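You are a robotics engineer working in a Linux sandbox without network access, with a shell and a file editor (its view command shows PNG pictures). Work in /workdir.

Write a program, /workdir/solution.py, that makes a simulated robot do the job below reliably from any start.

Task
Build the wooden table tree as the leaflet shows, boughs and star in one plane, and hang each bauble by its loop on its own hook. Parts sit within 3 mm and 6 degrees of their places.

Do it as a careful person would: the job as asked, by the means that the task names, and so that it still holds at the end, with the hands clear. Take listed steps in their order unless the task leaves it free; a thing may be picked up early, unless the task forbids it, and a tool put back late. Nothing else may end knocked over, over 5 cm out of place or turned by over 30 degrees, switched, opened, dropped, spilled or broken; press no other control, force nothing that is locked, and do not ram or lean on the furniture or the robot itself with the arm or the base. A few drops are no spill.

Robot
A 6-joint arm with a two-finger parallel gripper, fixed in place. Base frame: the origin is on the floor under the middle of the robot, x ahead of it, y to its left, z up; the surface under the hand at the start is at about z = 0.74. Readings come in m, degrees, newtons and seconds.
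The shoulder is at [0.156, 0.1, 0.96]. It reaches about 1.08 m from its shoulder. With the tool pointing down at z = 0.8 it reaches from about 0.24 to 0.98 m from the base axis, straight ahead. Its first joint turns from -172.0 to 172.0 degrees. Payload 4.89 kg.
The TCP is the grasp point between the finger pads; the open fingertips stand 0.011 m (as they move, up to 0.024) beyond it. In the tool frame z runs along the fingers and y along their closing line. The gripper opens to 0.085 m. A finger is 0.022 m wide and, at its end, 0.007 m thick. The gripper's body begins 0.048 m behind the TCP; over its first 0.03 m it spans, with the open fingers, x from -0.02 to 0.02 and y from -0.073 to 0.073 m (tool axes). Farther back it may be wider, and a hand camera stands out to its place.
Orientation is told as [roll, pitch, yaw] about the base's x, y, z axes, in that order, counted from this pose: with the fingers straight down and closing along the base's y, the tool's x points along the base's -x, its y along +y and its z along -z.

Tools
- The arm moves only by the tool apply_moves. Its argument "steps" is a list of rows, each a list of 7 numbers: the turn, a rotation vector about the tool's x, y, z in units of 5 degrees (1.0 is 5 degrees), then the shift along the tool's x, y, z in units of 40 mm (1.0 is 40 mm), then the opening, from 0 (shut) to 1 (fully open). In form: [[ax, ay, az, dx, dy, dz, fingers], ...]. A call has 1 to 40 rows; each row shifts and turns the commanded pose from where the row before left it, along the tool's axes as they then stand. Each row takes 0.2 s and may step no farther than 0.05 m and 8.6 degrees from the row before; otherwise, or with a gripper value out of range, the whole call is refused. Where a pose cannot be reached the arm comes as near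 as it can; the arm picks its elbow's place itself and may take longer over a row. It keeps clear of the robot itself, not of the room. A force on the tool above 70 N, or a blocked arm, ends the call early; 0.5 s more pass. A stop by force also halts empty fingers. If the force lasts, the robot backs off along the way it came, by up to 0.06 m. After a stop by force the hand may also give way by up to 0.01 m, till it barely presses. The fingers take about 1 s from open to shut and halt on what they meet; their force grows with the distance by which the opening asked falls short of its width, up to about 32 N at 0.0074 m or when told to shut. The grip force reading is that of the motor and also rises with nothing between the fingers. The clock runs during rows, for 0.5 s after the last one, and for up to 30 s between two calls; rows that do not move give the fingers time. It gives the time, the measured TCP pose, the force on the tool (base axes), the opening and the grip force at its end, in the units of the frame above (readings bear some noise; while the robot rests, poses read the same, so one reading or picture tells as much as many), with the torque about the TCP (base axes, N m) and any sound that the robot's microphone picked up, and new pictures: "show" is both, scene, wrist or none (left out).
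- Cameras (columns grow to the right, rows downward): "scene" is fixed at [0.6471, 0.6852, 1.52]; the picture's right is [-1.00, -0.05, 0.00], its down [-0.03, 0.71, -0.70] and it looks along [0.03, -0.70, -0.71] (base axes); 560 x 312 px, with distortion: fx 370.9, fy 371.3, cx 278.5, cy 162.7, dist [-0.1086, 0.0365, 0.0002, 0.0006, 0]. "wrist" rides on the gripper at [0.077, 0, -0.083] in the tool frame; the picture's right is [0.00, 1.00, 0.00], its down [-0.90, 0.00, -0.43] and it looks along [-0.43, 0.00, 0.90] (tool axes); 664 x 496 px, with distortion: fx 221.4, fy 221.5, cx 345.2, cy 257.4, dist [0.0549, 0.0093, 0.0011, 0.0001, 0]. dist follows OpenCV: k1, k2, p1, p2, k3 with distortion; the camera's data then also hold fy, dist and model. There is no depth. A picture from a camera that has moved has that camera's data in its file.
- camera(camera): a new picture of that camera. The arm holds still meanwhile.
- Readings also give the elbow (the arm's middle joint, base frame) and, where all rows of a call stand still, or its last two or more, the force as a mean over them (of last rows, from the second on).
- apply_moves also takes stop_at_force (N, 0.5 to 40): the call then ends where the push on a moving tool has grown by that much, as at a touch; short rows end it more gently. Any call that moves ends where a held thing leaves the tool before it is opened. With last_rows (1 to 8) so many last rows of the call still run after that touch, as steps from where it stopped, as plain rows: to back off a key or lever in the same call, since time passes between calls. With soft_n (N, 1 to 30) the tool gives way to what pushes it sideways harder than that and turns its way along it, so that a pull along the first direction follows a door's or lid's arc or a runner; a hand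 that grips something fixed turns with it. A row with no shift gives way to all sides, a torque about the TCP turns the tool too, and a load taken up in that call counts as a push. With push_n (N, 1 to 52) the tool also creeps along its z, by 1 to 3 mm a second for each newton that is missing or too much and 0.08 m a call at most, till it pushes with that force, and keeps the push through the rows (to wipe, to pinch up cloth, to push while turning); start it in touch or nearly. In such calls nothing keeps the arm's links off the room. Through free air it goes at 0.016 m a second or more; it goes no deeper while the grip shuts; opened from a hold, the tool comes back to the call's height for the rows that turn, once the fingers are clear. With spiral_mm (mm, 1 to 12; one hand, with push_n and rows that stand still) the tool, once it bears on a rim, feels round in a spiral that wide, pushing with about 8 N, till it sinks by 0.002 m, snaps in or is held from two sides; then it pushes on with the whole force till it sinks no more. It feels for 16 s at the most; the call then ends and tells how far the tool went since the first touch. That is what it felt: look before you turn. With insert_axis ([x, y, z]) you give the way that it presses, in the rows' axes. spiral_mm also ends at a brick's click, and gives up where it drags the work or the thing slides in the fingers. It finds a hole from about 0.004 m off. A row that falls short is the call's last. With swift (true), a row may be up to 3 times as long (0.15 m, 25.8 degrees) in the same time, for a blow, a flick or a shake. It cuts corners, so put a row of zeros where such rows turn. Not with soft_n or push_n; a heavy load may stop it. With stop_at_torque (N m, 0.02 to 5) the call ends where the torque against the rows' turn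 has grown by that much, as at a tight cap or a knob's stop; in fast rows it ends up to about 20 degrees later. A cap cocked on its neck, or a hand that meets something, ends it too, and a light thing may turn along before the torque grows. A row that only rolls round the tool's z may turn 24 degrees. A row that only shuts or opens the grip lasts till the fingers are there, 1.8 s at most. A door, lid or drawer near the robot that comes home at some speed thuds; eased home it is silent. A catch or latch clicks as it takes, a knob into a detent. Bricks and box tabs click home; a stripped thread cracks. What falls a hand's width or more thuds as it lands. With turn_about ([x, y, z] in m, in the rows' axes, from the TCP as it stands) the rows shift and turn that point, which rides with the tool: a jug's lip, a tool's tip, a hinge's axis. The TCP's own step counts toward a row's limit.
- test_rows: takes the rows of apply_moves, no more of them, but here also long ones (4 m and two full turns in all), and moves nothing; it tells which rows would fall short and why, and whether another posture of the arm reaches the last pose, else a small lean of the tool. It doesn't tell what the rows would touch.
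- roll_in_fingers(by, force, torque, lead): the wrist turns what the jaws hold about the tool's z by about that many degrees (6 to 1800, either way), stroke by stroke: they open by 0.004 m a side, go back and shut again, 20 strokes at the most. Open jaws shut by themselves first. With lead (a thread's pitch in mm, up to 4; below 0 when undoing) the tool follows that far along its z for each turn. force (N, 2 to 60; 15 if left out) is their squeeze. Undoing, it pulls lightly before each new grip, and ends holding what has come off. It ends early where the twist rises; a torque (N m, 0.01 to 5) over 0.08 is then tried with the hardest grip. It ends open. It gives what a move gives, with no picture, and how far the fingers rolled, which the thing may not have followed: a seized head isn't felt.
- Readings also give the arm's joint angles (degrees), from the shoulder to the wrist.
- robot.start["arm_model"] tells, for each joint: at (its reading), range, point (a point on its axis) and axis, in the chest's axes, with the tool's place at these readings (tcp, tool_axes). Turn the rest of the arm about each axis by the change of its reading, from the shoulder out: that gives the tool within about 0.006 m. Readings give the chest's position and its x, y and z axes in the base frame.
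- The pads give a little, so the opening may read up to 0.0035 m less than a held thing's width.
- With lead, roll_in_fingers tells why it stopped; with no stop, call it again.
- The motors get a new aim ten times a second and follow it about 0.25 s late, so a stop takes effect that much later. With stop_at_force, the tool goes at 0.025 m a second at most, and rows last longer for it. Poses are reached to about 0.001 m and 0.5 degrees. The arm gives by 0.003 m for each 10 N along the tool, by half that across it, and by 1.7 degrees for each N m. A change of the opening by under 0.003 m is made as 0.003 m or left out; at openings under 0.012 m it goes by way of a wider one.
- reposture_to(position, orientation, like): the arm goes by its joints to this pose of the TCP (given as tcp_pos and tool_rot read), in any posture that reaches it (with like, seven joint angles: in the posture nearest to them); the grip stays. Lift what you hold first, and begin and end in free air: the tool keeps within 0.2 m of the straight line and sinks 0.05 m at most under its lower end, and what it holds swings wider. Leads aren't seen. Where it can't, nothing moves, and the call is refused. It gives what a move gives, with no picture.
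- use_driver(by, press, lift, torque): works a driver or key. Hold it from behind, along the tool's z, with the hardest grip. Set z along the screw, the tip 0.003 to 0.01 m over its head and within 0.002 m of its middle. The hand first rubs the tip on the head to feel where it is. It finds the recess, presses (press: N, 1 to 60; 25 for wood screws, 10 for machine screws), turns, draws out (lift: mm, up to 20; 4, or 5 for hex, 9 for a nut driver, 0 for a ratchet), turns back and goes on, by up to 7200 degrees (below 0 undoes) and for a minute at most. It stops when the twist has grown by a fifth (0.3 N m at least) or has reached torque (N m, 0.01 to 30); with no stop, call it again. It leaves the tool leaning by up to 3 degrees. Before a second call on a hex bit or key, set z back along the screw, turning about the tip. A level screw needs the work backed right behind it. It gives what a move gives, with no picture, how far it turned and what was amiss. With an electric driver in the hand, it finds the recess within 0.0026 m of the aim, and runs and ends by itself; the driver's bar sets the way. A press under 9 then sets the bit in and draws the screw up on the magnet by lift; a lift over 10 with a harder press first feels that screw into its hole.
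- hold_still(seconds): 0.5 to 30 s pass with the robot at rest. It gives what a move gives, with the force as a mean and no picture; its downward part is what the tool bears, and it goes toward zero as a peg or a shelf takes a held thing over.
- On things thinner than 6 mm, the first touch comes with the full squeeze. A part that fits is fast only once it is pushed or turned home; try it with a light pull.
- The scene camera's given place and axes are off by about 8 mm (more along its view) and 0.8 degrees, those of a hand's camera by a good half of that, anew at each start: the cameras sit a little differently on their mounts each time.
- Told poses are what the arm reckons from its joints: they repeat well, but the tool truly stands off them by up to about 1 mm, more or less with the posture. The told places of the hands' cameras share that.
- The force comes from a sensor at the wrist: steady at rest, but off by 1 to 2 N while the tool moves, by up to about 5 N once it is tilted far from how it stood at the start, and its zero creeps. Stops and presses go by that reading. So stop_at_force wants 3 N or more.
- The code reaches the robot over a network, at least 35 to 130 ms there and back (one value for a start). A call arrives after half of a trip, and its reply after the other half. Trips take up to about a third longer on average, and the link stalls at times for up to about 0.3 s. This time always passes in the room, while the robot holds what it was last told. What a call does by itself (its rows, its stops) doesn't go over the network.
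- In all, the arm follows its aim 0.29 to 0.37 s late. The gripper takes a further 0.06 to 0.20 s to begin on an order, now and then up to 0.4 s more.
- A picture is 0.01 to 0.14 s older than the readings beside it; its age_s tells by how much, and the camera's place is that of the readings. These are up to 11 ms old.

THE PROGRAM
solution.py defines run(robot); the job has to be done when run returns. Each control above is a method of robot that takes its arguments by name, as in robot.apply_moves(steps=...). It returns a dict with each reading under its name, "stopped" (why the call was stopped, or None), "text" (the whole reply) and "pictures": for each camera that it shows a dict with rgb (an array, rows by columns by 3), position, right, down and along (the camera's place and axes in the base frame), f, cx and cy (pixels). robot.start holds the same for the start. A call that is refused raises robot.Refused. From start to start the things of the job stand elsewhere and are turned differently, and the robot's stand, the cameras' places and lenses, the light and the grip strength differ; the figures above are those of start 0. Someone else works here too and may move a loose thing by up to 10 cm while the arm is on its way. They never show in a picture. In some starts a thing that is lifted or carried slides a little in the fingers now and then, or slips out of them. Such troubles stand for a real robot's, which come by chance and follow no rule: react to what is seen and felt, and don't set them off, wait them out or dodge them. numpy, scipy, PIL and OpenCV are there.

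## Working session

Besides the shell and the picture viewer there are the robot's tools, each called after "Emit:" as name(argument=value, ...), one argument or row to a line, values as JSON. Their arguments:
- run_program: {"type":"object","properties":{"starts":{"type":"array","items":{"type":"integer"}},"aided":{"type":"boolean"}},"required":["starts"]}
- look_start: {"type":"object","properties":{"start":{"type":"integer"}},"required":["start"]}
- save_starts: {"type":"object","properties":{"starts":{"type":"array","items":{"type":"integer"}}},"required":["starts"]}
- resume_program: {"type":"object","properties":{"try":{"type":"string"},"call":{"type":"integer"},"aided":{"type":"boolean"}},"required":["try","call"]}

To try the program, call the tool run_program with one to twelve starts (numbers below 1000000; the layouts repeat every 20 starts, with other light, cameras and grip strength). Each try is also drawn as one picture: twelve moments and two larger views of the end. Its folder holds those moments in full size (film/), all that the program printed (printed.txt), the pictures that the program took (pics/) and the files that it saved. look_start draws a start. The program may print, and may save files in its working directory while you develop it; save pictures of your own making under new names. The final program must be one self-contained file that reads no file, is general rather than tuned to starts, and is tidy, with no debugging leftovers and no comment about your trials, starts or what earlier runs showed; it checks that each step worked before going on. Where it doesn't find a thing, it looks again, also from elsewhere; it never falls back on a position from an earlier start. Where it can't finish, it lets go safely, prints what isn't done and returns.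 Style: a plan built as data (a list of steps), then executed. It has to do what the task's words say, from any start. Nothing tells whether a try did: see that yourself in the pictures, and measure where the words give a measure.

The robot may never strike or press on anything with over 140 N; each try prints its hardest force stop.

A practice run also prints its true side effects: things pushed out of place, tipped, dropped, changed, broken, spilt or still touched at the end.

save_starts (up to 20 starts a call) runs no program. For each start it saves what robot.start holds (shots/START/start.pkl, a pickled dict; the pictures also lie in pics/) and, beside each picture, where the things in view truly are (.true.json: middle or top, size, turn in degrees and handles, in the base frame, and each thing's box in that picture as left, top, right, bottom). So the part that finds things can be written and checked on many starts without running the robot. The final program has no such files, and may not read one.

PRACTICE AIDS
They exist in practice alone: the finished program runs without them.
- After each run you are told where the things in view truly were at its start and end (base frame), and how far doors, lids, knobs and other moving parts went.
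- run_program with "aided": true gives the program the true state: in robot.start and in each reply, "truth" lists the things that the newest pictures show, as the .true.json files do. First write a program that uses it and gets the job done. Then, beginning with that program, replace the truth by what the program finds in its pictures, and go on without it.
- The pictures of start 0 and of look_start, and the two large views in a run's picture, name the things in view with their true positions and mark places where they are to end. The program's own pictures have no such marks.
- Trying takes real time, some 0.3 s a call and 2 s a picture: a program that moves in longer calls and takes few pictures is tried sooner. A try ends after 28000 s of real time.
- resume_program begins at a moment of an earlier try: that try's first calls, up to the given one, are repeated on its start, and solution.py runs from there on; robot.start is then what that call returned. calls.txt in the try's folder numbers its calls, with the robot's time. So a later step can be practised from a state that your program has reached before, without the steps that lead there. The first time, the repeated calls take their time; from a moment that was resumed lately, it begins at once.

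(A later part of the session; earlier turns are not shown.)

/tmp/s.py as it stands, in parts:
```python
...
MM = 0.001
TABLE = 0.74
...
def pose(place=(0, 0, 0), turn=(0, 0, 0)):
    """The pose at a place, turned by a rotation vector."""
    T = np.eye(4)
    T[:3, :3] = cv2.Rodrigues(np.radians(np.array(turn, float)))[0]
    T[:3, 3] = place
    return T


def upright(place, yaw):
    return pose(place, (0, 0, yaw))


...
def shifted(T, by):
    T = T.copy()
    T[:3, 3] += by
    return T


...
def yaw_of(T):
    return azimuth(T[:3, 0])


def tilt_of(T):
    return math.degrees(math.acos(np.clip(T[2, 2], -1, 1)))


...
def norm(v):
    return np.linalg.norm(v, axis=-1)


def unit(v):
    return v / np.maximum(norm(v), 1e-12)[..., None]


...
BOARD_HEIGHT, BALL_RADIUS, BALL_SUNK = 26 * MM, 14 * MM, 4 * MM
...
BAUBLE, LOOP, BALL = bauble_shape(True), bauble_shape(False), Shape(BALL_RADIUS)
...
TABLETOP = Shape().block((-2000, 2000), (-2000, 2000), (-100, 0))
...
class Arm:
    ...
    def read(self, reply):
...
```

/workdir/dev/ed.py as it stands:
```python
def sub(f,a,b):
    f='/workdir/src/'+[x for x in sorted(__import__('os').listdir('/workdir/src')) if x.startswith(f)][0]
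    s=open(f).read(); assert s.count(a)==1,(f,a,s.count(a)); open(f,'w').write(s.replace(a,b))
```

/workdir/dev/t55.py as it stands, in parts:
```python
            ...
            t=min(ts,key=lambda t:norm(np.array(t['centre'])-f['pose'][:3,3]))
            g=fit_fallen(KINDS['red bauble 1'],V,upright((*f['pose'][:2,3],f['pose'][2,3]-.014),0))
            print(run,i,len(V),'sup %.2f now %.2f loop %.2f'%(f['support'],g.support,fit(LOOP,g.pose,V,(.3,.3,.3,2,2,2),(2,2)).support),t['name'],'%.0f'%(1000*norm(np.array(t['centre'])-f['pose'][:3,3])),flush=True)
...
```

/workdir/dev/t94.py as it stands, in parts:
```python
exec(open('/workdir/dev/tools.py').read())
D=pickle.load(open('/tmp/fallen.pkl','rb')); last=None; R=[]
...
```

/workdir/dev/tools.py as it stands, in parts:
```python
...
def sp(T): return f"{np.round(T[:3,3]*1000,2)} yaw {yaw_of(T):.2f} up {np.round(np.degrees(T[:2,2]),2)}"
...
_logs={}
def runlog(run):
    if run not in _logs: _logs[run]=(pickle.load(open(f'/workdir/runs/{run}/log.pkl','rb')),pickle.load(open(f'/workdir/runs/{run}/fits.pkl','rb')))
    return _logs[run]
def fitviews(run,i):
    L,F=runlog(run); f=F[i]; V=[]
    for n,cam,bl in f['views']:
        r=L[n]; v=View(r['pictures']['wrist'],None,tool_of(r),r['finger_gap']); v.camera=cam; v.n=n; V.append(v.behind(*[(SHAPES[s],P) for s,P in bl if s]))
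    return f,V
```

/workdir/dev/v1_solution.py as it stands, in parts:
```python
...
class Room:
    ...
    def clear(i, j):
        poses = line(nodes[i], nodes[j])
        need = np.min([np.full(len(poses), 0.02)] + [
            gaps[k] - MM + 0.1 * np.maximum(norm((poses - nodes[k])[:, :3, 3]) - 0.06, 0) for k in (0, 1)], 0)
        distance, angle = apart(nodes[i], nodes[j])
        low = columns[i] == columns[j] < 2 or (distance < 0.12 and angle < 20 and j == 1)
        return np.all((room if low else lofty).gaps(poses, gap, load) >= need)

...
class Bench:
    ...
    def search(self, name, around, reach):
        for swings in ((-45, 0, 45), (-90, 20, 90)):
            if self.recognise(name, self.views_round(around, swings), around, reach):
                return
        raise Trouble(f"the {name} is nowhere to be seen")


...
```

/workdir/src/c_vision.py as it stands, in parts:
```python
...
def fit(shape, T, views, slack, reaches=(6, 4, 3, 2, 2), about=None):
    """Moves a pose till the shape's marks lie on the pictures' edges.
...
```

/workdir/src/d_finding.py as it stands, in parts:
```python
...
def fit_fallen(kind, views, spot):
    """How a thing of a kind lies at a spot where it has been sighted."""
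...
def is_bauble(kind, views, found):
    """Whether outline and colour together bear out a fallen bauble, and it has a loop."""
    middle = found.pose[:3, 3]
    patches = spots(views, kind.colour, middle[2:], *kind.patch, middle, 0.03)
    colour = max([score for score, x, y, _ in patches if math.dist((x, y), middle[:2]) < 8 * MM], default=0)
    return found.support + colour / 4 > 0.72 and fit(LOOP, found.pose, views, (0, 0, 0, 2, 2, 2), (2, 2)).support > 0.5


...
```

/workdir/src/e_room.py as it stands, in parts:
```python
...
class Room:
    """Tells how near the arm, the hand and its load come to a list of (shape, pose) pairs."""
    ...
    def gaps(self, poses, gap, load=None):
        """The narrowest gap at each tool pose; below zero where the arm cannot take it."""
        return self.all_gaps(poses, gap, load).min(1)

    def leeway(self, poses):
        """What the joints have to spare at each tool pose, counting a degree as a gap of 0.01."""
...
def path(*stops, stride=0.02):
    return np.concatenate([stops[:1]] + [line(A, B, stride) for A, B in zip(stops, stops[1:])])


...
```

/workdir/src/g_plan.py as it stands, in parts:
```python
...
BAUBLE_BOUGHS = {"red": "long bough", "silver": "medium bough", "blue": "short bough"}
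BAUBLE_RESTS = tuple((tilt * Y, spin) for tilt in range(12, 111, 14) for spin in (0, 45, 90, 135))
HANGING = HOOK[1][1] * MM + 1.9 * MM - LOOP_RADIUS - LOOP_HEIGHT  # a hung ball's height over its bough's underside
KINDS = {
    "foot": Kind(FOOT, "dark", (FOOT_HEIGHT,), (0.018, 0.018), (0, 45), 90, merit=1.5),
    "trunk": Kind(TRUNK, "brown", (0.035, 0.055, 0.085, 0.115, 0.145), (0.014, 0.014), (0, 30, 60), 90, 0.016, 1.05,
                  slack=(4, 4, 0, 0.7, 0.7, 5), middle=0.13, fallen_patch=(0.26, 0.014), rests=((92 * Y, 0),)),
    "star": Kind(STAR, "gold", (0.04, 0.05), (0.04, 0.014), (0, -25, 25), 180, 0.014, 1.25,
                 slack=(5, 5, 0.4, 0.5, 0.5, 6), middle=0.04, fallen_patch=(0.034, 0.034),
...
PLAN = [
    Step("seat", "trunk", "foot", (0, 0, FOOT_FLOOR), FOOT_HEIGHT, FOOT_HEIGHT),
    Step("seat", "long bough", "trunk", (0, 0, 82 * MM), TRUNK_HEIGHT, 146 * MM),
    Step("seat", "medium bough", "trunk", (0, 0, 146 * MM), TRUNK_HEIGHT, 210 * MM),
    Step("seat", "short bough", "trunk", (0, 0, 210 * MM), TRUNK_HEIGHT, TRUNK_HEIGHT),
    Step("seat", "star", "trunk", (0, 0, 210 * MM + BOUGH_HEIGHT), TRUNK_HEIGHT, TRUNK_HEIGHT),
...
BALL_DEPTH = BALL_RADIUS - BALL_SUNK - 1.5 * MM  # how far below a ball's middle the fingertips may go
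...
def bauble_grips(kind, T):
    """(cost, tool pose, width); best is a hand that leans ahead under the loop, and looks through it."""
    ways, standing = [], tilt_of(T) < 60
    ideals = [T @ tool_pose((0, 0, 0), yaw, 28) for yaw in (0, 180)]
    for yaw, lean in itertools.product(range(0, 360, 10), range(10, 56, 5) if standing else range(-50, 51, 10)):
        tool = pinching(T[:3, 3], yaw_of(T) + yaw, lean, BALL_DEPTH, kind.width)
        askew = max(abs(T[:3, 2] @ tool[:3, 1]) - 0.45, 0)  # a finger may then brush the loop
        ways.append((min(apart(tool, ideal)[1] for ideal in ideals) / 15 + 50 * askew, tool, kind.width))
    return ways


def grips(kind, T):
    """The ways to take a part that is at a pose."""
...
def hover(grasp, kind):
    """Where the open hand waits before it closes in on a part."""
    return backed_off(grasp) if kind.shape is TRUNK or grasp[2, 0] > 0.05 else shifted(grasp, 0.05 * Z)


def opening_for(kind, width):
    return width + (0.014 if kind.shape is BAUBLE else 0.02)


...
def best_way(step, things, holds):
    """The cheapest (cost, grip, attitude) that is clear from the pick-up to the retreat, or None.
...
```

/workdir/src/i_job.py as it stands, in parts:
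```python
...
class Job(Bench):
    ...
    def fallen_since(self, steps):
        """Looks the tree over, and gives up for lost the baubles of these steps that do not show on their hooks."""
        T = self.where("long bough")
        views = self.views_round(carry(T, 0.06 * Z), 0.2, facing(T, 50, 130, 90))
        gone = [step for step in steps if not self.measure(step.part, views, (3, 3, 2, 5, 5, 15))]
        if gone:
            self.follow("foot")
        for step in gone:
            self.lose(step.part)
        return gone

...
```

View /workdir/v/a.png

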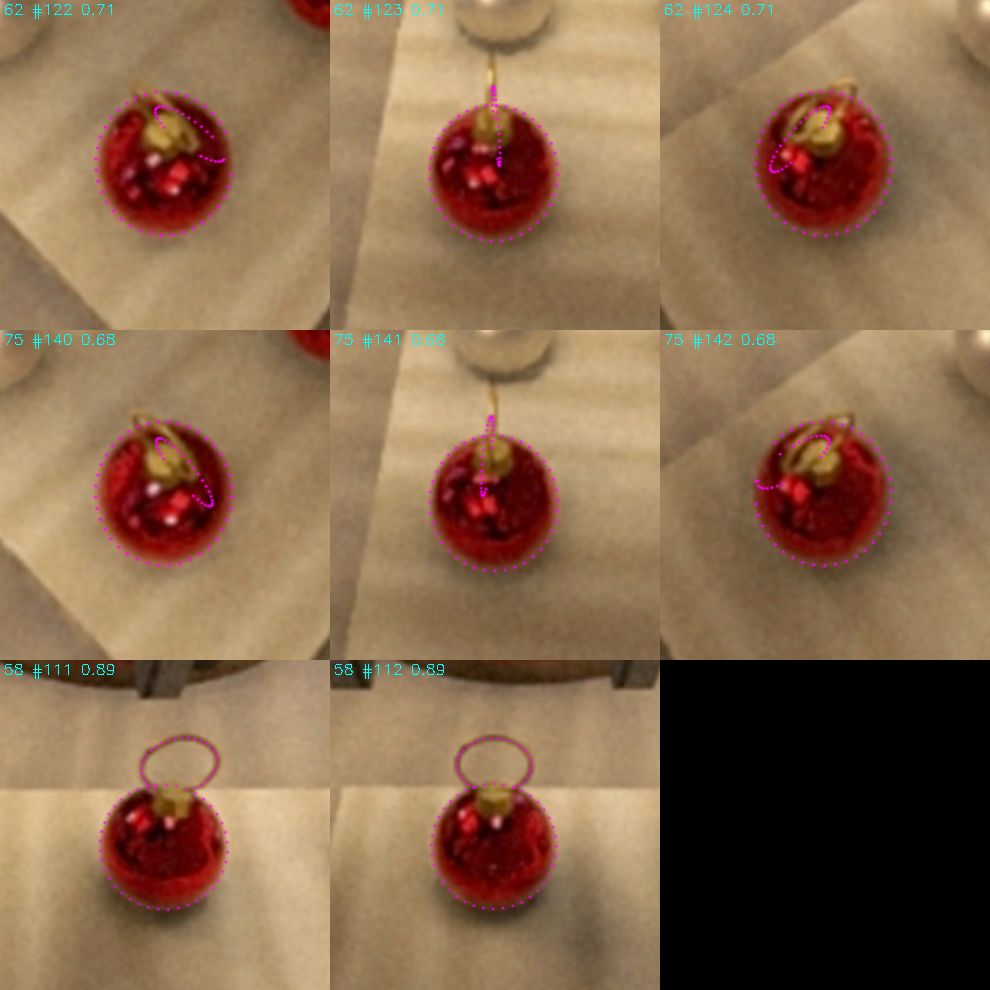

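```bash
cd /workdir && cat > dev/t95.py <<'EOF'
exec(open('/workdir/dev/tools.py').read())
run='051_start265'
f,V=fitviews(run,75); kind=KINDS['red bauble 1']
things={f'x{i}':b for i,b in enumerate(V[0].blockers[1:])}
things['table']=(TABLETOP,pose((0,0,TABLE)))
for k,(s,T) in list(things.items()):
    if s is KINDS['long bough'].shape: things['long bough']=things.pop(k)
T=f['pose']; step=[s for s in PLAN if s.part=='red bauble 1'][0]
for name,P in (('as is',T),('higher',shifted(T,1.5*MM*Z)),('upright',upright(T[:3,3],yaw_of(T)))):
    things['red bauble 1']=(BAUBLE,P); w=best_way(step,things,grips(kind,P)); print(name,w and w[0])
for i in (62,75,78,81,84,87,65,70):
    f,V=fitviews(run,i); spot=upright((*f['pose'][:2,3],TABLE+BOARD_HEIGHT),-172.8)
    a=fit_fallen(kind,V,spot)
    k2=dataclasses.replace(kind,rests=tuple((tilt*Y,spin) for tilt in range(0,113,14) for spin in (0,45,90,135)))
    b=fit_fallen(k2,V,spot)
    print(i,f'{a.support:.2f}',sp(a.pose),'|',f'{b.support:.2f}',sp(b.pose),is_bauble(kind,V,b))
EOF
python dev/t95.py; sed -n 120,235p src/c_vision.py
```

```text
as is None
higher 2.3255267363540084
upright None
62 0.71 [ 140.51 -485.72  774.01] yaw -164.88 up [-3.32 12.87] | 0.73 [ 140.51 -485.7   774.03] yaw 16.73 up [-1.82  3.51] True
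75 0.68 [ 140.64 -485.72  774.03] yaw -178.99 up [ 0.6  13.77] | 0.71 [ 140.66 -485.73  774.03] yaw 6.16 up [-0.23  0.05] True
78 0.68 [ 140.57 -485.54  774.51] yaw -163.82 up [-2.91 13.09] | 0.70 [ 140.56 -485.57  774.57] yaw -162.54 up [-1.49  3.49] True
81 0.73 [ 140.57 -485.58  774.01] yaw -164.74 up [-2.69 13.07] | 0.75 [ 140.57 -485.58  774.01] yaw -164.64 up [-1.57  3.68] True
84 0.72 [ 140.55 -485.68  773.74] yaw -177.62 up [ 0.75 13.56] | 0.75 [ 140.54 -485.67  773.89] yaw -164.60 up [-1.47  3.78] True
87 0.72 [ 140.55 -485.63  773.89] yaw 168.41 up [6.09 4.1 ] | 0.75 [ 140.56 -485.68  773.96] yaw -163.23 up [-1.98  3.4 ] True
65 0.64 [ 140.66 -485.66  774.33] yaw -179.99 up [ 0.84 15.33] | 0.73 [ 140.62 -485.68  774.46] yaw 4.75 up [0.67 0.79] True
70 0.69 [ 140.57 -485.81  774.31] yaw -173.58 up [-0.22  9.24] | 0.74 [ 140.55 -485.77  774.39] yaw 8.76 up [0.7  1.12] True

    def band(across):
        centre = spots + across[:, None, None] * normals[:, None]
        return sum(view.colours(centre + k * along, image) for k in (-1, 0, 1)) / 3

    wire = widths > 0
    half = np.where(wire, widths + 1.3, 0.6)
    left, right = band(-half), band(half)
    size = norm(right - left)
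    if wire.any():
        core = (band(widths * 0.5) + band(-widths * 0.5)) / 2
        size[wire] = np.sqrt(np.maximum(np.sum((core - left) * (core - right), 2), 0))[wire]
    return size


def find_edges(view, pixels, normals, widths, reach):
    """The offset and strength of the likeliest edge near each mark.

    It is placed in linear light, because there the lens's blur does not shift it to the dark side.
    """
    offsets = np.arange(-reach - 0.5, reach + 0.51, 0.5)
    size = contrast(view, view.image, pixels, normals, widths, offsets[None])
    middle = size[:, 1:-1]
    peaks = (middle >= size[:, :-2]) & (middle >= size[:, 2:])
    merit = peaks * np.sqrt(middle) * np.exp(-0.5 * (offsets[1:-1] / reach) ** 2)
    rows, best = np.arange(len(pixels)), merit.argmax(1) + 1
    near = offsets[best, None] + np.arange(-3, 4) * 0.5
    linear = contrast(view, view.light, pixels, normals, widths, near)
    top = linear[:, 1:-1].argmax(1) + 1
    a, b, c = (linear[rows, top + k] for k in (-1, 0, 1))
    fine = np.clip(0.5 * (a - c) / np.minimum(a - 2 * b + c, -1e-9), -1, 1)
    return near[rows, top] + 0.5 * fine, np.where(merit.max(1) > 0, size[rows, best], 0)


@dataclasses.dataclass
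class Fit:
    """A fitted pose, and the share of marks that the pictures bear out."""
    pose: np.ndarray
    support: float = 0.0


def matches(view, shape, T, reach):
    """Marks of the shape, where the view shows them, the normals there, weights, and whether each is distinct."""
    shape = shape.seen_from(carry(inverse(T), view.eye))
    index, pixels, normals, weights = marks_in_sight(view, shape, T)
    if len(index) == 0:
        return None
    widths = shape.radii[index] * view.focal[0] / norm(carry(T, shape.points[index]) - view.eye)
    offsets, strength = find_edges(view, pixels, normals, widths, reach)
    trust = weights * strength ** 2 / (strength ** 2 + 12.0 ** 2) * np.where(widths > 0, 0.3, 1.0)
    return (shape.points[index], pixels + offsets[:, None] * normals, normals, trust,
            weights * shape.says(index), strength > 5)


def fit(shape, T, views, slack, reaches=(6, 4, 3, 2, 2), about=None):
    """Moves a pose till the shape's marks lie on the pictures' edges.

    slack tells how far it may be off: mm along and degrees about the axes of a frame, by default the shape's own.
    """
    slack = np.array(slack, float)
    free = np.flatnonzero(slack)
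    frame = T if about is None else about
    local = inverse(frame) @ T

    def moved(x):
        step = np.zeros(6)
        step[free] = x
        return frame @ pose(step[:3] * MM, step[3:]) @ local

    def misses(x):
        now = moved(x)
        return np.concatenate([np.sum((view.project(carry(now, m[0])) - m[1]) * m[2], 1) for view, m in found])

    x = np.zeros(len(free))
    for reach in reaches:
        found = [(view, m) for view in views if (m := matches(view, shape, moved(x), reach))]
        if sum(len(m[0]) for _, m in found) < 8:
            return Fit(T)
        trust, weights, distinct = (np.concatenate([m[k] for _, m in found]) for k in (3, 4, 5))
        miss = misses(x)
        slopes = np.stack([(misses(x + 0.01 * e) - miss) / 0.01 for e in np.eye(len(free))], 1)
        step = np.zeros(len(free))
        for scale in np.geomspace(reach * 0.6, reach * 0.25, 6):
            weight = trust / (1 + ((miss + slopes @ step) / scale) ** 2) ** 2
            stiffness = slopes.T @ (slopes * weight[:, None]) + np.diag(slack[free] ** -2.0)
            step = -np.linalg.solve(stiffness, slopes.T @ (weight * miss) + x / slack[free] ** 2)
        x = x + step
    return Fit(moved(x), np.average(distinct & (np.abs(misses(x)) < 0.8), weights=weights))


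def best_fit(shape, starts, *arguments, merit=lambda found: found.support, **options):
    return max((fit(shape, T, *arguments, **options) for T in starts), key=merit)


def scan(shape, starts, views, spans, about=None, count=8):
    """From grids of poses round the starts, those where the marks lie best on edges; spans is ordered like a slack."""
    grid = np.stack(np.meshgrid(*(np.atleast_1d(span) for span in spans), indexing="ij"), -1)
    steps = np.tile(np.eye(4), (grid[..., 0].size, 1, 1))
    steps[:, :3, :3] = Rotation.from_rotvec(grid.reshape(-1, 6)[:, 3:], degrees=True).as_matrix()
    steps[:, :3, 3] = grid.reshape(-1, 6)[:, :3] * MM
    peaks = []
    for T in starts:
        frame = T if about is None else about
        poses, scores = frame @ steps @ inverse(frame) @ T, np.zeros(len(steps))
        for view in views:
            outline = shape.seen_from(carry(inverse(T), view.eye))
            index, _, normals, weights = (column[::2] for column in marks_in_sight(view, outline, T))
            if len(index):
                points = (poses[:, :3, :3] @ outline.points[index].T + poses[:, :3, 3:]).swapaxes(1, 2)
                tensor = view.colours(view.project(points), view.edges, cv2.INTER_LINEAR)
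                x, y = normals.T
                slope = np.sqrt(np.abs(np.sum(tensor * np.c_[x * x, 2 * x * y, y * y], 2)))
                scores += (slope / (slope + 5) - 0.35) @ (weights * outline.says(index))
        tops = scores >= maximum_filter(scores.reshape(grid.shape[:-1]), 3).ravel()
        peaks += zip(scores[tops], poses[tops])
    return [T for _, T in heapq.nlargest(count, peaks, key=lambda peak: peak[0])]
```

```bash
cd /workdir && python - <<'EOF'
exec(open('dev/ed.py').read())
sub('g_', "for tilt in range(12, 111, 14) for spin", "for tilt in range(0, 113, 14) for spin")
sub('g_', '''    ways, standing = [], tilt_of(T) < 60
''', '''    ways, standing = [], tilt_of(T) < 60
    over_board = T[2, 3] - TABLE - BOARD_HEIGHT
    depth = min(BALL_DEPTH, over_board - 1.5 * MM) if over_board > BALL_RADIUS / 2 else BALL_DEPTH
''')
sub('g_', "yaw_of(T) + yaw, lean, BALL_DEPTH, kind.width)\n        askew", "yaw_of(T) + yaw, lean, depth, kind.width)\n        askew")
EOF
python dev/t95.py | head -3; grep -n "@@\|^!!\|way " runs/051_start253/trace.txt | sed -n 1,60p | cut -c1-170 | grep -n "" | sed -n 14,48p; grep "BAUBLE v3" runs/051_start253/trace.txt | sed -n 2,12p | cut -c1-170
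```

```text
as is 5.7314005229136855
higher 1.2520072005484661
upright 0.5803631924049
14:147:  way seat short bough cost 0.14 lean 30 grip [12.28  0.   29.28] att [0. 0. 0.] 0.0s
15:158:  way seat short bough cost 0.05 lean 30 grip [11.98  0.   29.19] att [0. 0. 0.] 0.0s
16:165:  way seat short bough cost 0.05 lean 30 grip [11.21 -0.69 29.49] att [0. 0. 0.] 0.0s
17:187:  way seat star cost 1.34 lean 0 grip [ 0.  0. 56.] att [  0.   0. 180.] 0.0s
18:189:  way seat star cost 1.34 lean 0 grip [ 0.  0. 56.] att [  0.   0. 180.] 0.0s
19:199:  way seat star cost 0.05 lean 0 grip [-0.48  0.   56.25] att [  0.   0. 180.] 0.0s
20:206:  way seat star cost 0.04 lean 0 grip [-0.07  0.08 56.33] att [  0.   0. 180.] 0.0s
21:228:  way hang red bauble 1 cost 0.31 lean 25 grip [-3.39  0.   18.16] att [  0.   0. 180.] 0.1s
22:230:  way hang red bauble 1 cost 0.31 lean 25 grip [-3.39  0.   18.16] att [  0.   0. 180.] 0.1s
23:239:  way lay red bauble 1 cost 0.72 lean 25 grip [-3.67  0.26 19.33] att [0. 0. 0.] 0.1s
24:240:  way lay red bauble 1 cost 0.72 lean 25 grip [-3.67  0.26 19.33] att [0. 0. 0.] 0.0s
25:248:  way lay red bauble 1 cost 2.05 lean 27 grip [-4.19  1.22 18.06] att [0. 0. 0.] 0.0s
26:254:@@ laid red bauble 1 from 10 mm
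27:261:  way hang red bauble 1 None 0.7s
28:262:  way lay red bauble 1 None 1.3s
29:264:  way lay red bauble 1 None 1.2s
30:265:!! take: the red bauble 1 cannot be reached where it seems to be
31:272:  way hang red bauble 1 None 0.7s
32:273:  way lay red bauble 1 None 1.3s
33:275:  way lay red bauble 1 None 1.1s
34:276:!! take: the red bauble 1 cannot be reached where it seems to be
35:283:  way hang red bauble 1 cost 0.38 lean 26 grip [-3.92 -1.07 17.34] att [  0.   0. 180.] 0.1s
36:285:  way hang red bauble 1 cost 0.38 lean 26 grip [-3.92 -1.07 17.34] att [  0.   0. 180.] 0.1s
37:295:  way hang red bauble 1 cost 0.06 lean 27 grip [-4.63 -1.44 16.99] att [  0.   0. 180.] 0.0s
38:303:  way hang red bauble 1 cost 0.25 lean 27 grip [-4.34  1.36 16.18] att [  0.    12.56 179.56] 0.0s
39:324:  way hang red bauble 2 cost 0.24 lean 30 grip [-4.88  0.02 18.03] att [0. 0. 0.] 0.1s
40:326:  way hang red bauble 2 cost 0.24 lean 30 grip [-4.88  0.02 18.03] att [0. 0. 0.] 0.1s
41:339:@@ dropped red bauble 2
42:380:  way hang red bauble 2 None 0.7s
43:381:  way lay red bauble 2 None 1.5s
44:383:  way lay red bauble 2 None 1.5s
45:384:!! take: the red bauble 2 cannot be reached where it seems to be
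46:407:  way hang red bauble 2 None 0.6s
47:408:  way lay red bauble 2 None 1.2s
48:410:  way lay red bauble 2 None 1.0s
  fit76 BAUBLE v3 sup 0.72 moved [ 0.11 -0.04 -0.1 ] [-0.11  0.15  0.06] -> [  82.98 -376.65  775.56] yaw -175.56 up [-11.38  -5.53]
  fit88 BAUBLE v3 sup 0.77 moved [-0.53 -1.11 -0.94] [-1.04 -0.39  2.58] -> [ 153.93 -541.39  800.76] yaw 19.04 up [-1.09  1.18]
  fit92 BAUBLE v3 sup 0.82 moved [ 0.15 -0.17 -0.06] [-0.32 -0.    0.  ] -> [  23.05 -376.44  775.85] yaw 179.82 up [-0.34  0.42]
  fit120 BAUBLE v3 sup 0.44 moved [ 0.03 -0.23 -0.28] [-2.44 -0.65 -1.05] -> [ 838.94 -378.2   791.93] yaw -109.93 up [-43.78 -10.62]
  fit122 BAUBLE v3 sup 0.44 moved [0.02 0.17 0.46] [ 3.37  0.87 -2.84] -> [ 833.93 -389.09  768.74] yaw 69.56 up [26.07  9.6 ]
  fit124 BAUBLE v3 sup 0.49 moved [-0.09 -0.19 -0.52] [-0.71 -1.28 -2.97] -> [ 829.61 -386.58  787.7 ] yaw -153.16 up [-4.5  10.32]
  fit126 BAUBLE v3 sup 0.46 moved [ 0.03 -0.01  0.06] [ 0.06 -6.38  1.26] -> [ 840.48 -385.66  760.08] yaw -22.66 up [17.53 -7.94]
  fit128 BAUBLE v3 sup 0.47 moved [-0.29 -0.23 -0.4 ] [-1.81  0.47 -5.88] -> [ 842.91 -444.41  782.83] yaw -105.17 up [-44.41   8.87]
  fit130 BAUBLE v3 sup 0.43 moved [ 0.08 -0.01  0.01] [-0.69 -0.03 -2.71] -> [ 842.07 -437.    766.58] yaw -2.68 up [ 16.86 -18.01]
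  fit132 BAUBLE v3 sup 0.39 moved [ 0.08 -0.05 -0.31] [1.71 1.39 2.9 ] -> [ 767.29 -638.08  774.65] yaw 127.74 up [45.22 34.62]
  fit134 BAUBLE v3 sup 0.35 moved [0.25 0.03 0.21] [-3.66 -0.83 -1.52] -> [ 781.6  -629.18  769.89] yaw 166.16 up [20.64 11.11]
```

```bash
cd /workdir && sed -n 360,381p runs/051_start253/trace.txt | grep -v "^    #" | cut -c1-170; cat > dev/t96.py <<'EOF'
exec(open('/workdir/dev/tools.py').read())
run='051_start253'
L,F=runlog(run)
idx=[i for i,f in enumerate(F) if f['shape']=='BAUBLE' and f['pose'][0,3]<-0.04 and f['support']>.6]
print(idx)
f,V=fitviews(run,idx[0]); kind=KINDS['red bauble 2']
things={f'x{i}':b for i,b in enumerate(V[0].blockers[1:])}
T=f['pose']; print(sp(T))
room=Room(list(things.values()),1.0)
G=grips(kind,T); ok=[]
lee=[room.leeway(np.array([T@g.tool]))[0] for g in G]
print(len(G),sum(l>0 for l in lee))
for g,l in zip(G,lee):
    if l>0:
        grasp=T@g.tool
        a=room.gaps(path(hover(grasp,kind),grasp),opening_for(kind,g.width)).min(); b=room.gaps(path(grasp,shifted(grasp,.05*Z)),g.width).min()
        print(f'{g.cost:.1f} yaw {yaw_of(grasp):.0f} lean {180-tilt_of(grasp):.0f} {np.sign(grasp[2,0])} {a*1000:.1f} {b*1000:.1f}')
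EOF
python dev/t96.py | head -40
```

```text
  sightings [] 0.9s
== find_fallen red bauble 2 after #160
  sightings ['[ -14.1  -386.16  776.  ] yaw 0.00 up [0. 0.]', '[ -56.1  -389.16  740.  ] yaw 0.00 up [0. 0.]'] 1.0s
  sightings ['[ -57.1  -390.16  740.  ] yaw 0.00 up [0. 0.]', '[ -24.1  -372.16  776.  ] yaw 0.00 up [0. 0.]'] 0.6s
  fit98 BALL v2 sup 0.87 moved [-0.56 -0.36 -0.79] [0. 0. 0.] -> [ -63.65 -390.52  754.21] yaw 0.00 up [0. 0.]
  fit99 BAUBLE v2 sup 0.73 moved [-0.   -0.02 -0.21] [0.69 1.65 2.57] -> [ -63.81 -390.54  754.08] yaw 136.12 up [44.56 11.15]
  fit100 LOOP v2 sup 0.49 moved [0. 0. 0.] [0.01 0.04 0.08] -> [ -63.81 -390.54  754.08] yaw 136.22 up [44.54 11.18]
  sightings ['[ -60.1  -390.16  740.  ] yaw 0.00 up [0. 0.]', '[ -27.1  -372.16  776.  ] yaw 0.00 up [0. 0.]'] 0.6s
  fit101 BALL v2 sup 0.85 moved [ 1.96 -0.34  1.14] [0. 0. 0.] -> [ -64.14 -390.5   754.14] yaw 0.00 up [0. 0.]
  fit102 BAUBLE v2 sup 0.74 moved [-0.03  0.03 -0.03] [2.74 3.6  7.58] -> [ -64.11 -390.49  754.18] yaw 53.32 up [-18.55 -49.05]
  fit103 LOOP v2 sup 0.50 moved [ 0. -0. -0.] [0.09 0.1  0.25] -> [ -64.11 -390.49  754.18] yaw 52.79 up [-18.61 -48.98]
  way hang red bauble 2 None 0.7s
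  way lay red bauble 2 None 1.5s
[96, 99, 102, 105, 108, 111, 114, 117, 156, 159, 162, 165, 168]
[ -63.81 -390.53  754.25] yaw 49.37 up [35.82  0.07]
360 29
10.8 yaw -61 lean 50 -1.0 -28.6 -28.6
10.9 yaw -61 lean 55 -1.0 -40.2 -40.2
8.1 yaw -51 lean 40 -1.0 -28.3 -28.3
7.9 yaw -51 lean 45 -1.0 -35.0 -35.0
7.8 yaw -51 lean 50 -1.0 -35.0 -35.0
7.8 yaw -51 lean 55 -1.0 -40.2 -40.2
5.7 yaw -41 lean 40 -1.0 -22.8 -22.8
5.6 yaw -41 lean 45 -1.0 -22.8 -22.8
5.5 yaw -41 lean 50 -1.0 -28.6 -28.6
5.4 yaw -41 lean 55 -1.0 -40.2 -40.2
5.3 yaw -31 lean 35 -1.0 -12.7 -12.7
5.1 yaw -31 lean 40 -1.0 -16.8 -16.8
5.0 yaw -31 lean 45 -1.0 -20.1 -20.1
4.9 yaw -31 lean 50 -1.0 -28.6 -28.6
4.8 yaw -31 lean 55 -1.0 -40.2 -40.2
4.5 yaw -21 lean 40 -1.0 -16.2 -16.2
4.4 yaw -21 lean 45 -1.0 -26.1 -26.1
4.3 yaw -21 lean 50 -1.0 -28.5 -28.5
3.9 yaw -11 lean 40 -1.0 -15.2 -15.2
3.8 yaw -11 lean 45 -1.0 -23.0 -23.0
3.7 yaw -11 lean 50 -1.0 -28.5 -28.5
3.4 yaw -1 lean 40 -1.0 -6.7 -6.7
3.2 yaw -1 lean 45 -1.0 -16.8 -16.8
3.1 yaw -1 lean 50 -1.0 -28.5 -28.5
2.7 yaw 9 lean 45 -1.0 -16.8 -16.8
2.6 yaw 9 lean 50 -1.0 -28.4 -28.4
2.5 yaw 9 lean 55 -1.0 -40.1 -40.1
2.1 yaw 19 lean 50 -1.0 -28.4 -28.4
2.0 yaw 19 lean 55 -1.0 -39.5 -39.5
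```

```bash
cd /workdir && grep -l "fallen.pkl" dev/*.py; cat $(grep -l "dump.*fallen.pkl" dev/*.py | head -1)
```

```text
dev/t88.py
dev/t89.py
dev/t90.py
dev/t93.py
dev/t94.py
exec(open('/workdir/dev/tools.py').read())
# dataset of fallen-bauble searches: for every find_fallen its views, blockers and the truth
import re
D=[]
for f in sorted(glob.glob('/workdir/runs/*/trace.txt')):
    run=f.split('/')[3]; txt=open(f).read()
    if not re.search('== find_fallen.*bauble',txt) or not os.path.exists(f'/workdir/runs/{run}/fits.pkl'): continue
    _logs.clear(); L,F=runlog(run); part=None
    if not any('truth' in l for l in L): continue
    for l in txt.split('\n'):
        if l.startswith('== '): part=' '.join(l.split()[2:5]) if 'find_fallen' in l and 'bauble' in l else None
        m=re.match(r'  fit(\d+) BAUBLE',l)
        if m and part:
            i=int(m.group(1)); ft=F[i]; col=part.split()[0]; n=ft['views'][-1][0]
            ts=[t for k in range(max(n-6,0),n+1) for t in L[k].get('truth',[]) if col in t['name'] and 'looped' in t['name']]
            d=min([norm(np.array(t['centre'][:2])-ft['pose'][:2,3]) for t in ts]+[1])
            D.append((run,i,part,d,ft['support'],len(ft['views']),ft['pose']))
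pickle.dump(D,open('/tmp/fallen.pkl','wb')); print(len(D),sum(d[3]<.012 for d in D))
```

```bash
cd /workdir && cat > dev/t97.py <<'EOF'
exec(open('/workdir/dev/tools.py').read())
import re
D=[]
for f in sorted(glob.glob('/workdir/runs/*/trace.txt')):
    run=f.split('/')[3]; txt=open(f).read()
    if not re.search('== (find_fallen|seek).*bauble',txt) or not os.path.exists(f'/workdir/runs/{run}/fits.pkl'): continue
    _logs.clear(); L,F=runlog(run); part=None; last=None
    if not any('truth' in l for l in L): continue
    for l in txt.split('\n'):
        if l.startswith('== '): part=' '.join(l.split()[2:5]) if ('find_fallen' in l or 'seek' in l) and 'bauble' in l else None
        m=re.match(r'  fit(\d+) BAUBLE',l)
        if m and part:
            i=int(m.group(1)); ft=F[i]; col=part.split()[0]; n=ft['views'][-1][0]; P=ft['pose']
            ts=[np.array(t['centre']) for k in range(max(n-3,0),n+1) for t in L[k].get('truth',[]) if col in t['name'] and 'looped' in t['name']]
            if not ts or ft['support']<.55: continue
            c=min(ts,key=lambda c:norm(c-P[:3,3])); o=c-P[:3,3]
            if not 0.006<norm(o)<0.0125: continue
            ax=unit(o); err=np.degrees(np.arccos(np.clip(ax@P[:3,2],-1,1)))
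            D.append((run,i,part,ax,P,ft['support'],err))
pickle.dump(D,open('/tmp/fallen2.pkl','wb'))
last=None
for run,i,part,ax,P,s,err in D:
    key=(run,part,tuple(np.round(P[:2,3]*100)))
    if key!=last: print(); print(run,part,np.round(P[:3,3]*1000),f'true tilt {np.degrees(np.arccos(ax[2])):.0f}:',end=' ')
    last=key; print(f'{err:.0f}({s:.2f})',end=' ')
EOF
python dev/t97.py
```

```text
021_start25 red bauble 1 [ 139. -486.  776.] true tilt 12: 7(0.72) 
023_start43 red bauble 2 [848. -42. 800.] true tilt 7: 13(0.71) 
025_start60 blue bauble 2 [ 505. -200.  780.] true tilt 101: 77(0.62) 7(0.66) 
025_start61 red bauble 1 [ 356. -128.  778.] true tilt 93: 60(0.59) 147(0.63) 
025_start61 blue bauble 1 [494. -68. 754.] true tilt 105: 6(0.60) 7(0.61) 
025_start61 blue bauble 2 [494. -68. 753.] true tilt 103: 10(0.63) 
025_start66 silver bauble 1 [500.   1. 756.] true tilt 111: 4(0.65) 
025_start66 blue bauble 1 [ 494. -150.  755.] true tilt 114: 3(0.67) 
025_start67 red bauble 1 [437. -63. 755.] true tilt 112: 10(0.74) 
025_start67 silver bauble 2 [ 588. -192.  756.] true tilt 55: 15(0.87) 
025_start68 red bauble 1 [481. -70. 754.] true tilt 54: 13(0.63) 
025_start68 blue bauble 2 [ 477. -153.  775.] true tilt 76: 16(0.64) 
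025_start68 blue bauble 2 [705.  93. 755.] true tilt 116: 2(0.79) 
026_start69 red bauble 1 [437. -97. 754.] true tilt 112: 11(0.76) 
026_start79 red bauble 2 [ 381. -488.  754.] true tilt 23: 5(0.80) 
026_start79 silver bauble 1 [ 407. -521.  755.] true tilt 105: 2(0.82) 
026_start79 blue bauble 2 [ 385. -563.  754.] true tilt 114: 129(0.59) 3(0.64) 
026_start79 blue bauble 2 [ 361. -700.  776.] true tilt 107: 3(0.71) 
034_start123 red bauble 2 [ 402. -162.  776.] true tilt 14: 3(0.66) 
036_start146 blue bauble 1 [567. -85. 928.] true tilt 4: 3(0.71) 
036_start163 red bauble 2 [ 402. -162.  776.] true tilt 16: 3(0.72) 7(0.70) 
039_start178 red bauble 2 [ 696. -111.  802.] true tilt 13: 9(0.65) 
044_start245 red bauble 1 [ 140. -487.  775.] true tilt 8: 3(0.68) 
049_start260 red bauble 1 [ 415. -110.  777.] true tilt 28: 13(0.58) 
049_start260 red bauble 1 [ 415. -110.  777.] true tilt 30: 15(0.60) 
049_start260 red bauble 1 [ 414. -110.  777.] true tilt 27: 17(0.58) 15(0.63) 
049_start260 red bauble 2 [ 374. -154.  777.] true tilt 21: 10(0.64) 
049_start260 silver bauble 1 [ 431. -139.  781.] true tilt 110: 136(0.64) 
049_start260 silver bauble 1 [ 662. -147.  754.] true tilt 115: 12(0.72) 
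049_start260 silver bauble 2 [ 414. -192.  778.] true tilt 7: 8(0.73) 
049_start260 blue bauble 1 [ 497. -187.  777.] true tilt 11: 12(0.71) 
049_start260 blue bauble 2 [ 456. -232.  777.] true tilt 17: 11(0.66) 
049_start262 red bauble 1 [ 529. -175.  754.] true tilt 116: 5(0.66) 4(0.57) 3(0.73) 
049_start262 red bauble 1 [ 459. -165.  776.] true tilt 105: 3(0.71) 
049_start262 red bauble 2 [ 424. -215.  776.] true tilt 33: 12(0.59) 8(0.63) 6(0.71) 
049_start262 blue bauble 1 [ 546. -251.  776.] true tilt 39: 2(0.71) 
049_start262 blue bauble 2 [ 504. -293.  776.] true tilt 27: 1(0.71) 
049_start265 blue bauble 2 [  95. -604.  775.] true tilt 11: 5(0.76) 
049_start265 blue bauble 2 [  95. -604.  775.] true tilt 12: 4(0.80) 
049_start265 blue bauble 2 [  95. -604.  775.] true tilt 12: 5(0.77) 
049_start267 red bauble 2 [ 322. -254.  776.] true tilt 14: 3(0.66) 
049_start267 silver bauble 1 [ 403. -245.  776.] true tilt 3: 3(0.74) 
049_start267 blue bauble 1 [ 446. -282.  776.] true tilt 9: 5(0.74) 
049_start267 blue bauble 2 [ 406. -328.  776.] true tilt 4: 2(0.72) 
049_start271 red bauble 1 [ 427. -234.  776.] true tilt 5: 3(0.76) 
049_start271 red bauble 2 [ 383. -275.  776.] true tilt 23: 5(0.71) 
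049_start271 silver bauble 2 [ 421. -316.  776.] true tilt 10: 4(0.82) 
049_start271 blue bauble 1 [ 503. -316.  776.] true tilt 6: 5(0.70) 
049_start271 blue bauble 2 [ 459. -357.  776.] true tilt 6: 7(0.73) 
049_start274 red bauble 1 [ 322. -241.  776.] true tilt 2: 5(0.68) 
049_start274 silver bauble 1 [ 362. -280.  776.] true tilt 48: 6(0.84) 
049_start274 silver bauble 2 [ 320. -323.  777.] true tilt 8: 4(0.82) 
049_start274 blue bauble 1 [ 402. -319.  776.] true tilt 80: 6(0.73) 
051_start253 red bauble 1 [  83. -377.  775.] true tilt 4: 9(0.69) 9(0.69) 5(0.74) 
051_start253 red bauble 2 [ -64. -391.  754.] true tilt 118: 125(0.76) 135(0.73) 4(0.74) 123(0.75) 130(0.75) 125(0.73) 124(0.75) 133(0.72) 126(0.75) 135(0.69) 135(0.76) 124(0.78) 126(0.77) 
051_start253 silver bauble 1 [  84. -433.  777.] true tilt 36: 12(0.73) 
051_start253 silver bauble 2 [  24. -433.  776.] true tilt 12: 17(0.75) 
051_start262 red bauble 2 [ 416. -208.  775.] true tilt 92: 3(0.71) 
051_start262 silver bauble 1 [ 498. -204.  776.] true tilt 14: 4(0.90) 
051_start262 silver bauble 2 [ 456. -247.  776.] true tilt 6: 7(0.86) 
051_start262 blue bauble 2 [ 496. -286.  776.] true tilt 4: 4(0.74) 
051_start265 red bauble 1 [ 141. -486.  774.] true tilt 3: 14(0.71) 17(0.65) 11(0.70) 16(0.68) 5(0.67) 15(0.72) 16(0.72) 11(0.73) 16(0.70) 16(0.67) 7(0.69) 
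051_start265 silver bauble 1 [ 147. -541.  776.] true tilt 3: 6(0.88) 
051_start265 silver bauble 2 [  88. -548.  775.] true tilt 11: 4(0.70) 
051_start265 blue bauble 2 [  95. -605.  775.] true tilt 11: 9(0.77) 
051_start274 red bauble 1 [ 322. -241.  776.] true tilt 16: 4(0.74) 
051_start274 red bauble 2 [ 280. -284.  776.] true tilt 38: 5(0.81) 
051_start274 silver bauble 1 [ 361. -280.  776.] true tilt 11: 2(0.86) 
051_start274 silver bauble 2 [ 319. -323.  776.] true tilt 2: 7(0.81) 
051_start274 blue bauble 1 [ 401. -319.  776.] true tilt 18: 4(0.72) 
051_start274 blue bauble 2 [ 360. -362.  776.] true tilt 15: 5(0.83) 
```

```bash
cd /workdir && cat src/*.py > solution.py && awk 'length>120' solution.py | wc -l; grep -n "pickle\|open(\|truth\|TODO\|debug" solution.py; python -m pyflakes solution.py 2>/dev/null; python -c "import solution" && cp solution.py backup/v9.py && rm -rf backup/src_v9 && cp -r src backup/src_v9; sed -n 1,40p solution.py
```

```text
0
"""Builds the wooden table tree and hangs its baubles.

Every part is measured with the hand camera just before it is taken, again in the fingers, and once
more after it has been let go. Lengths are in metres and angles in degrees; a pose is a 4 x 4 matrix.
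"""
import collections
import contextlib
import copy
import dataclasses
import functools
import heapq
import itertools
import math

import cv2
import numpy as np
from scipy.ndimage import maximum_filter
from scipy.optimize import least_squares
from scipy.spatial import ConvexHull, cKDTree
from scipy.spatial.transform import Rotation

MM = 0.001
TABLE = 0.74
X, Y, Z = np.eye(3)


class Trouble(Exception):
    """A step did not work out."""


# ---------------------------------------------------------------- poses

def pose(place=(0, 0, 0), turn=(0, 0, 0)):
    """The pose at a place, turned by a rotation vector."""
    T = np.eye(4)
    T[:3, :3] = cv2.Rodrigues(np.radians(np.array(turn, float)))[0]
    T[:3, 3] = place
    return T
```

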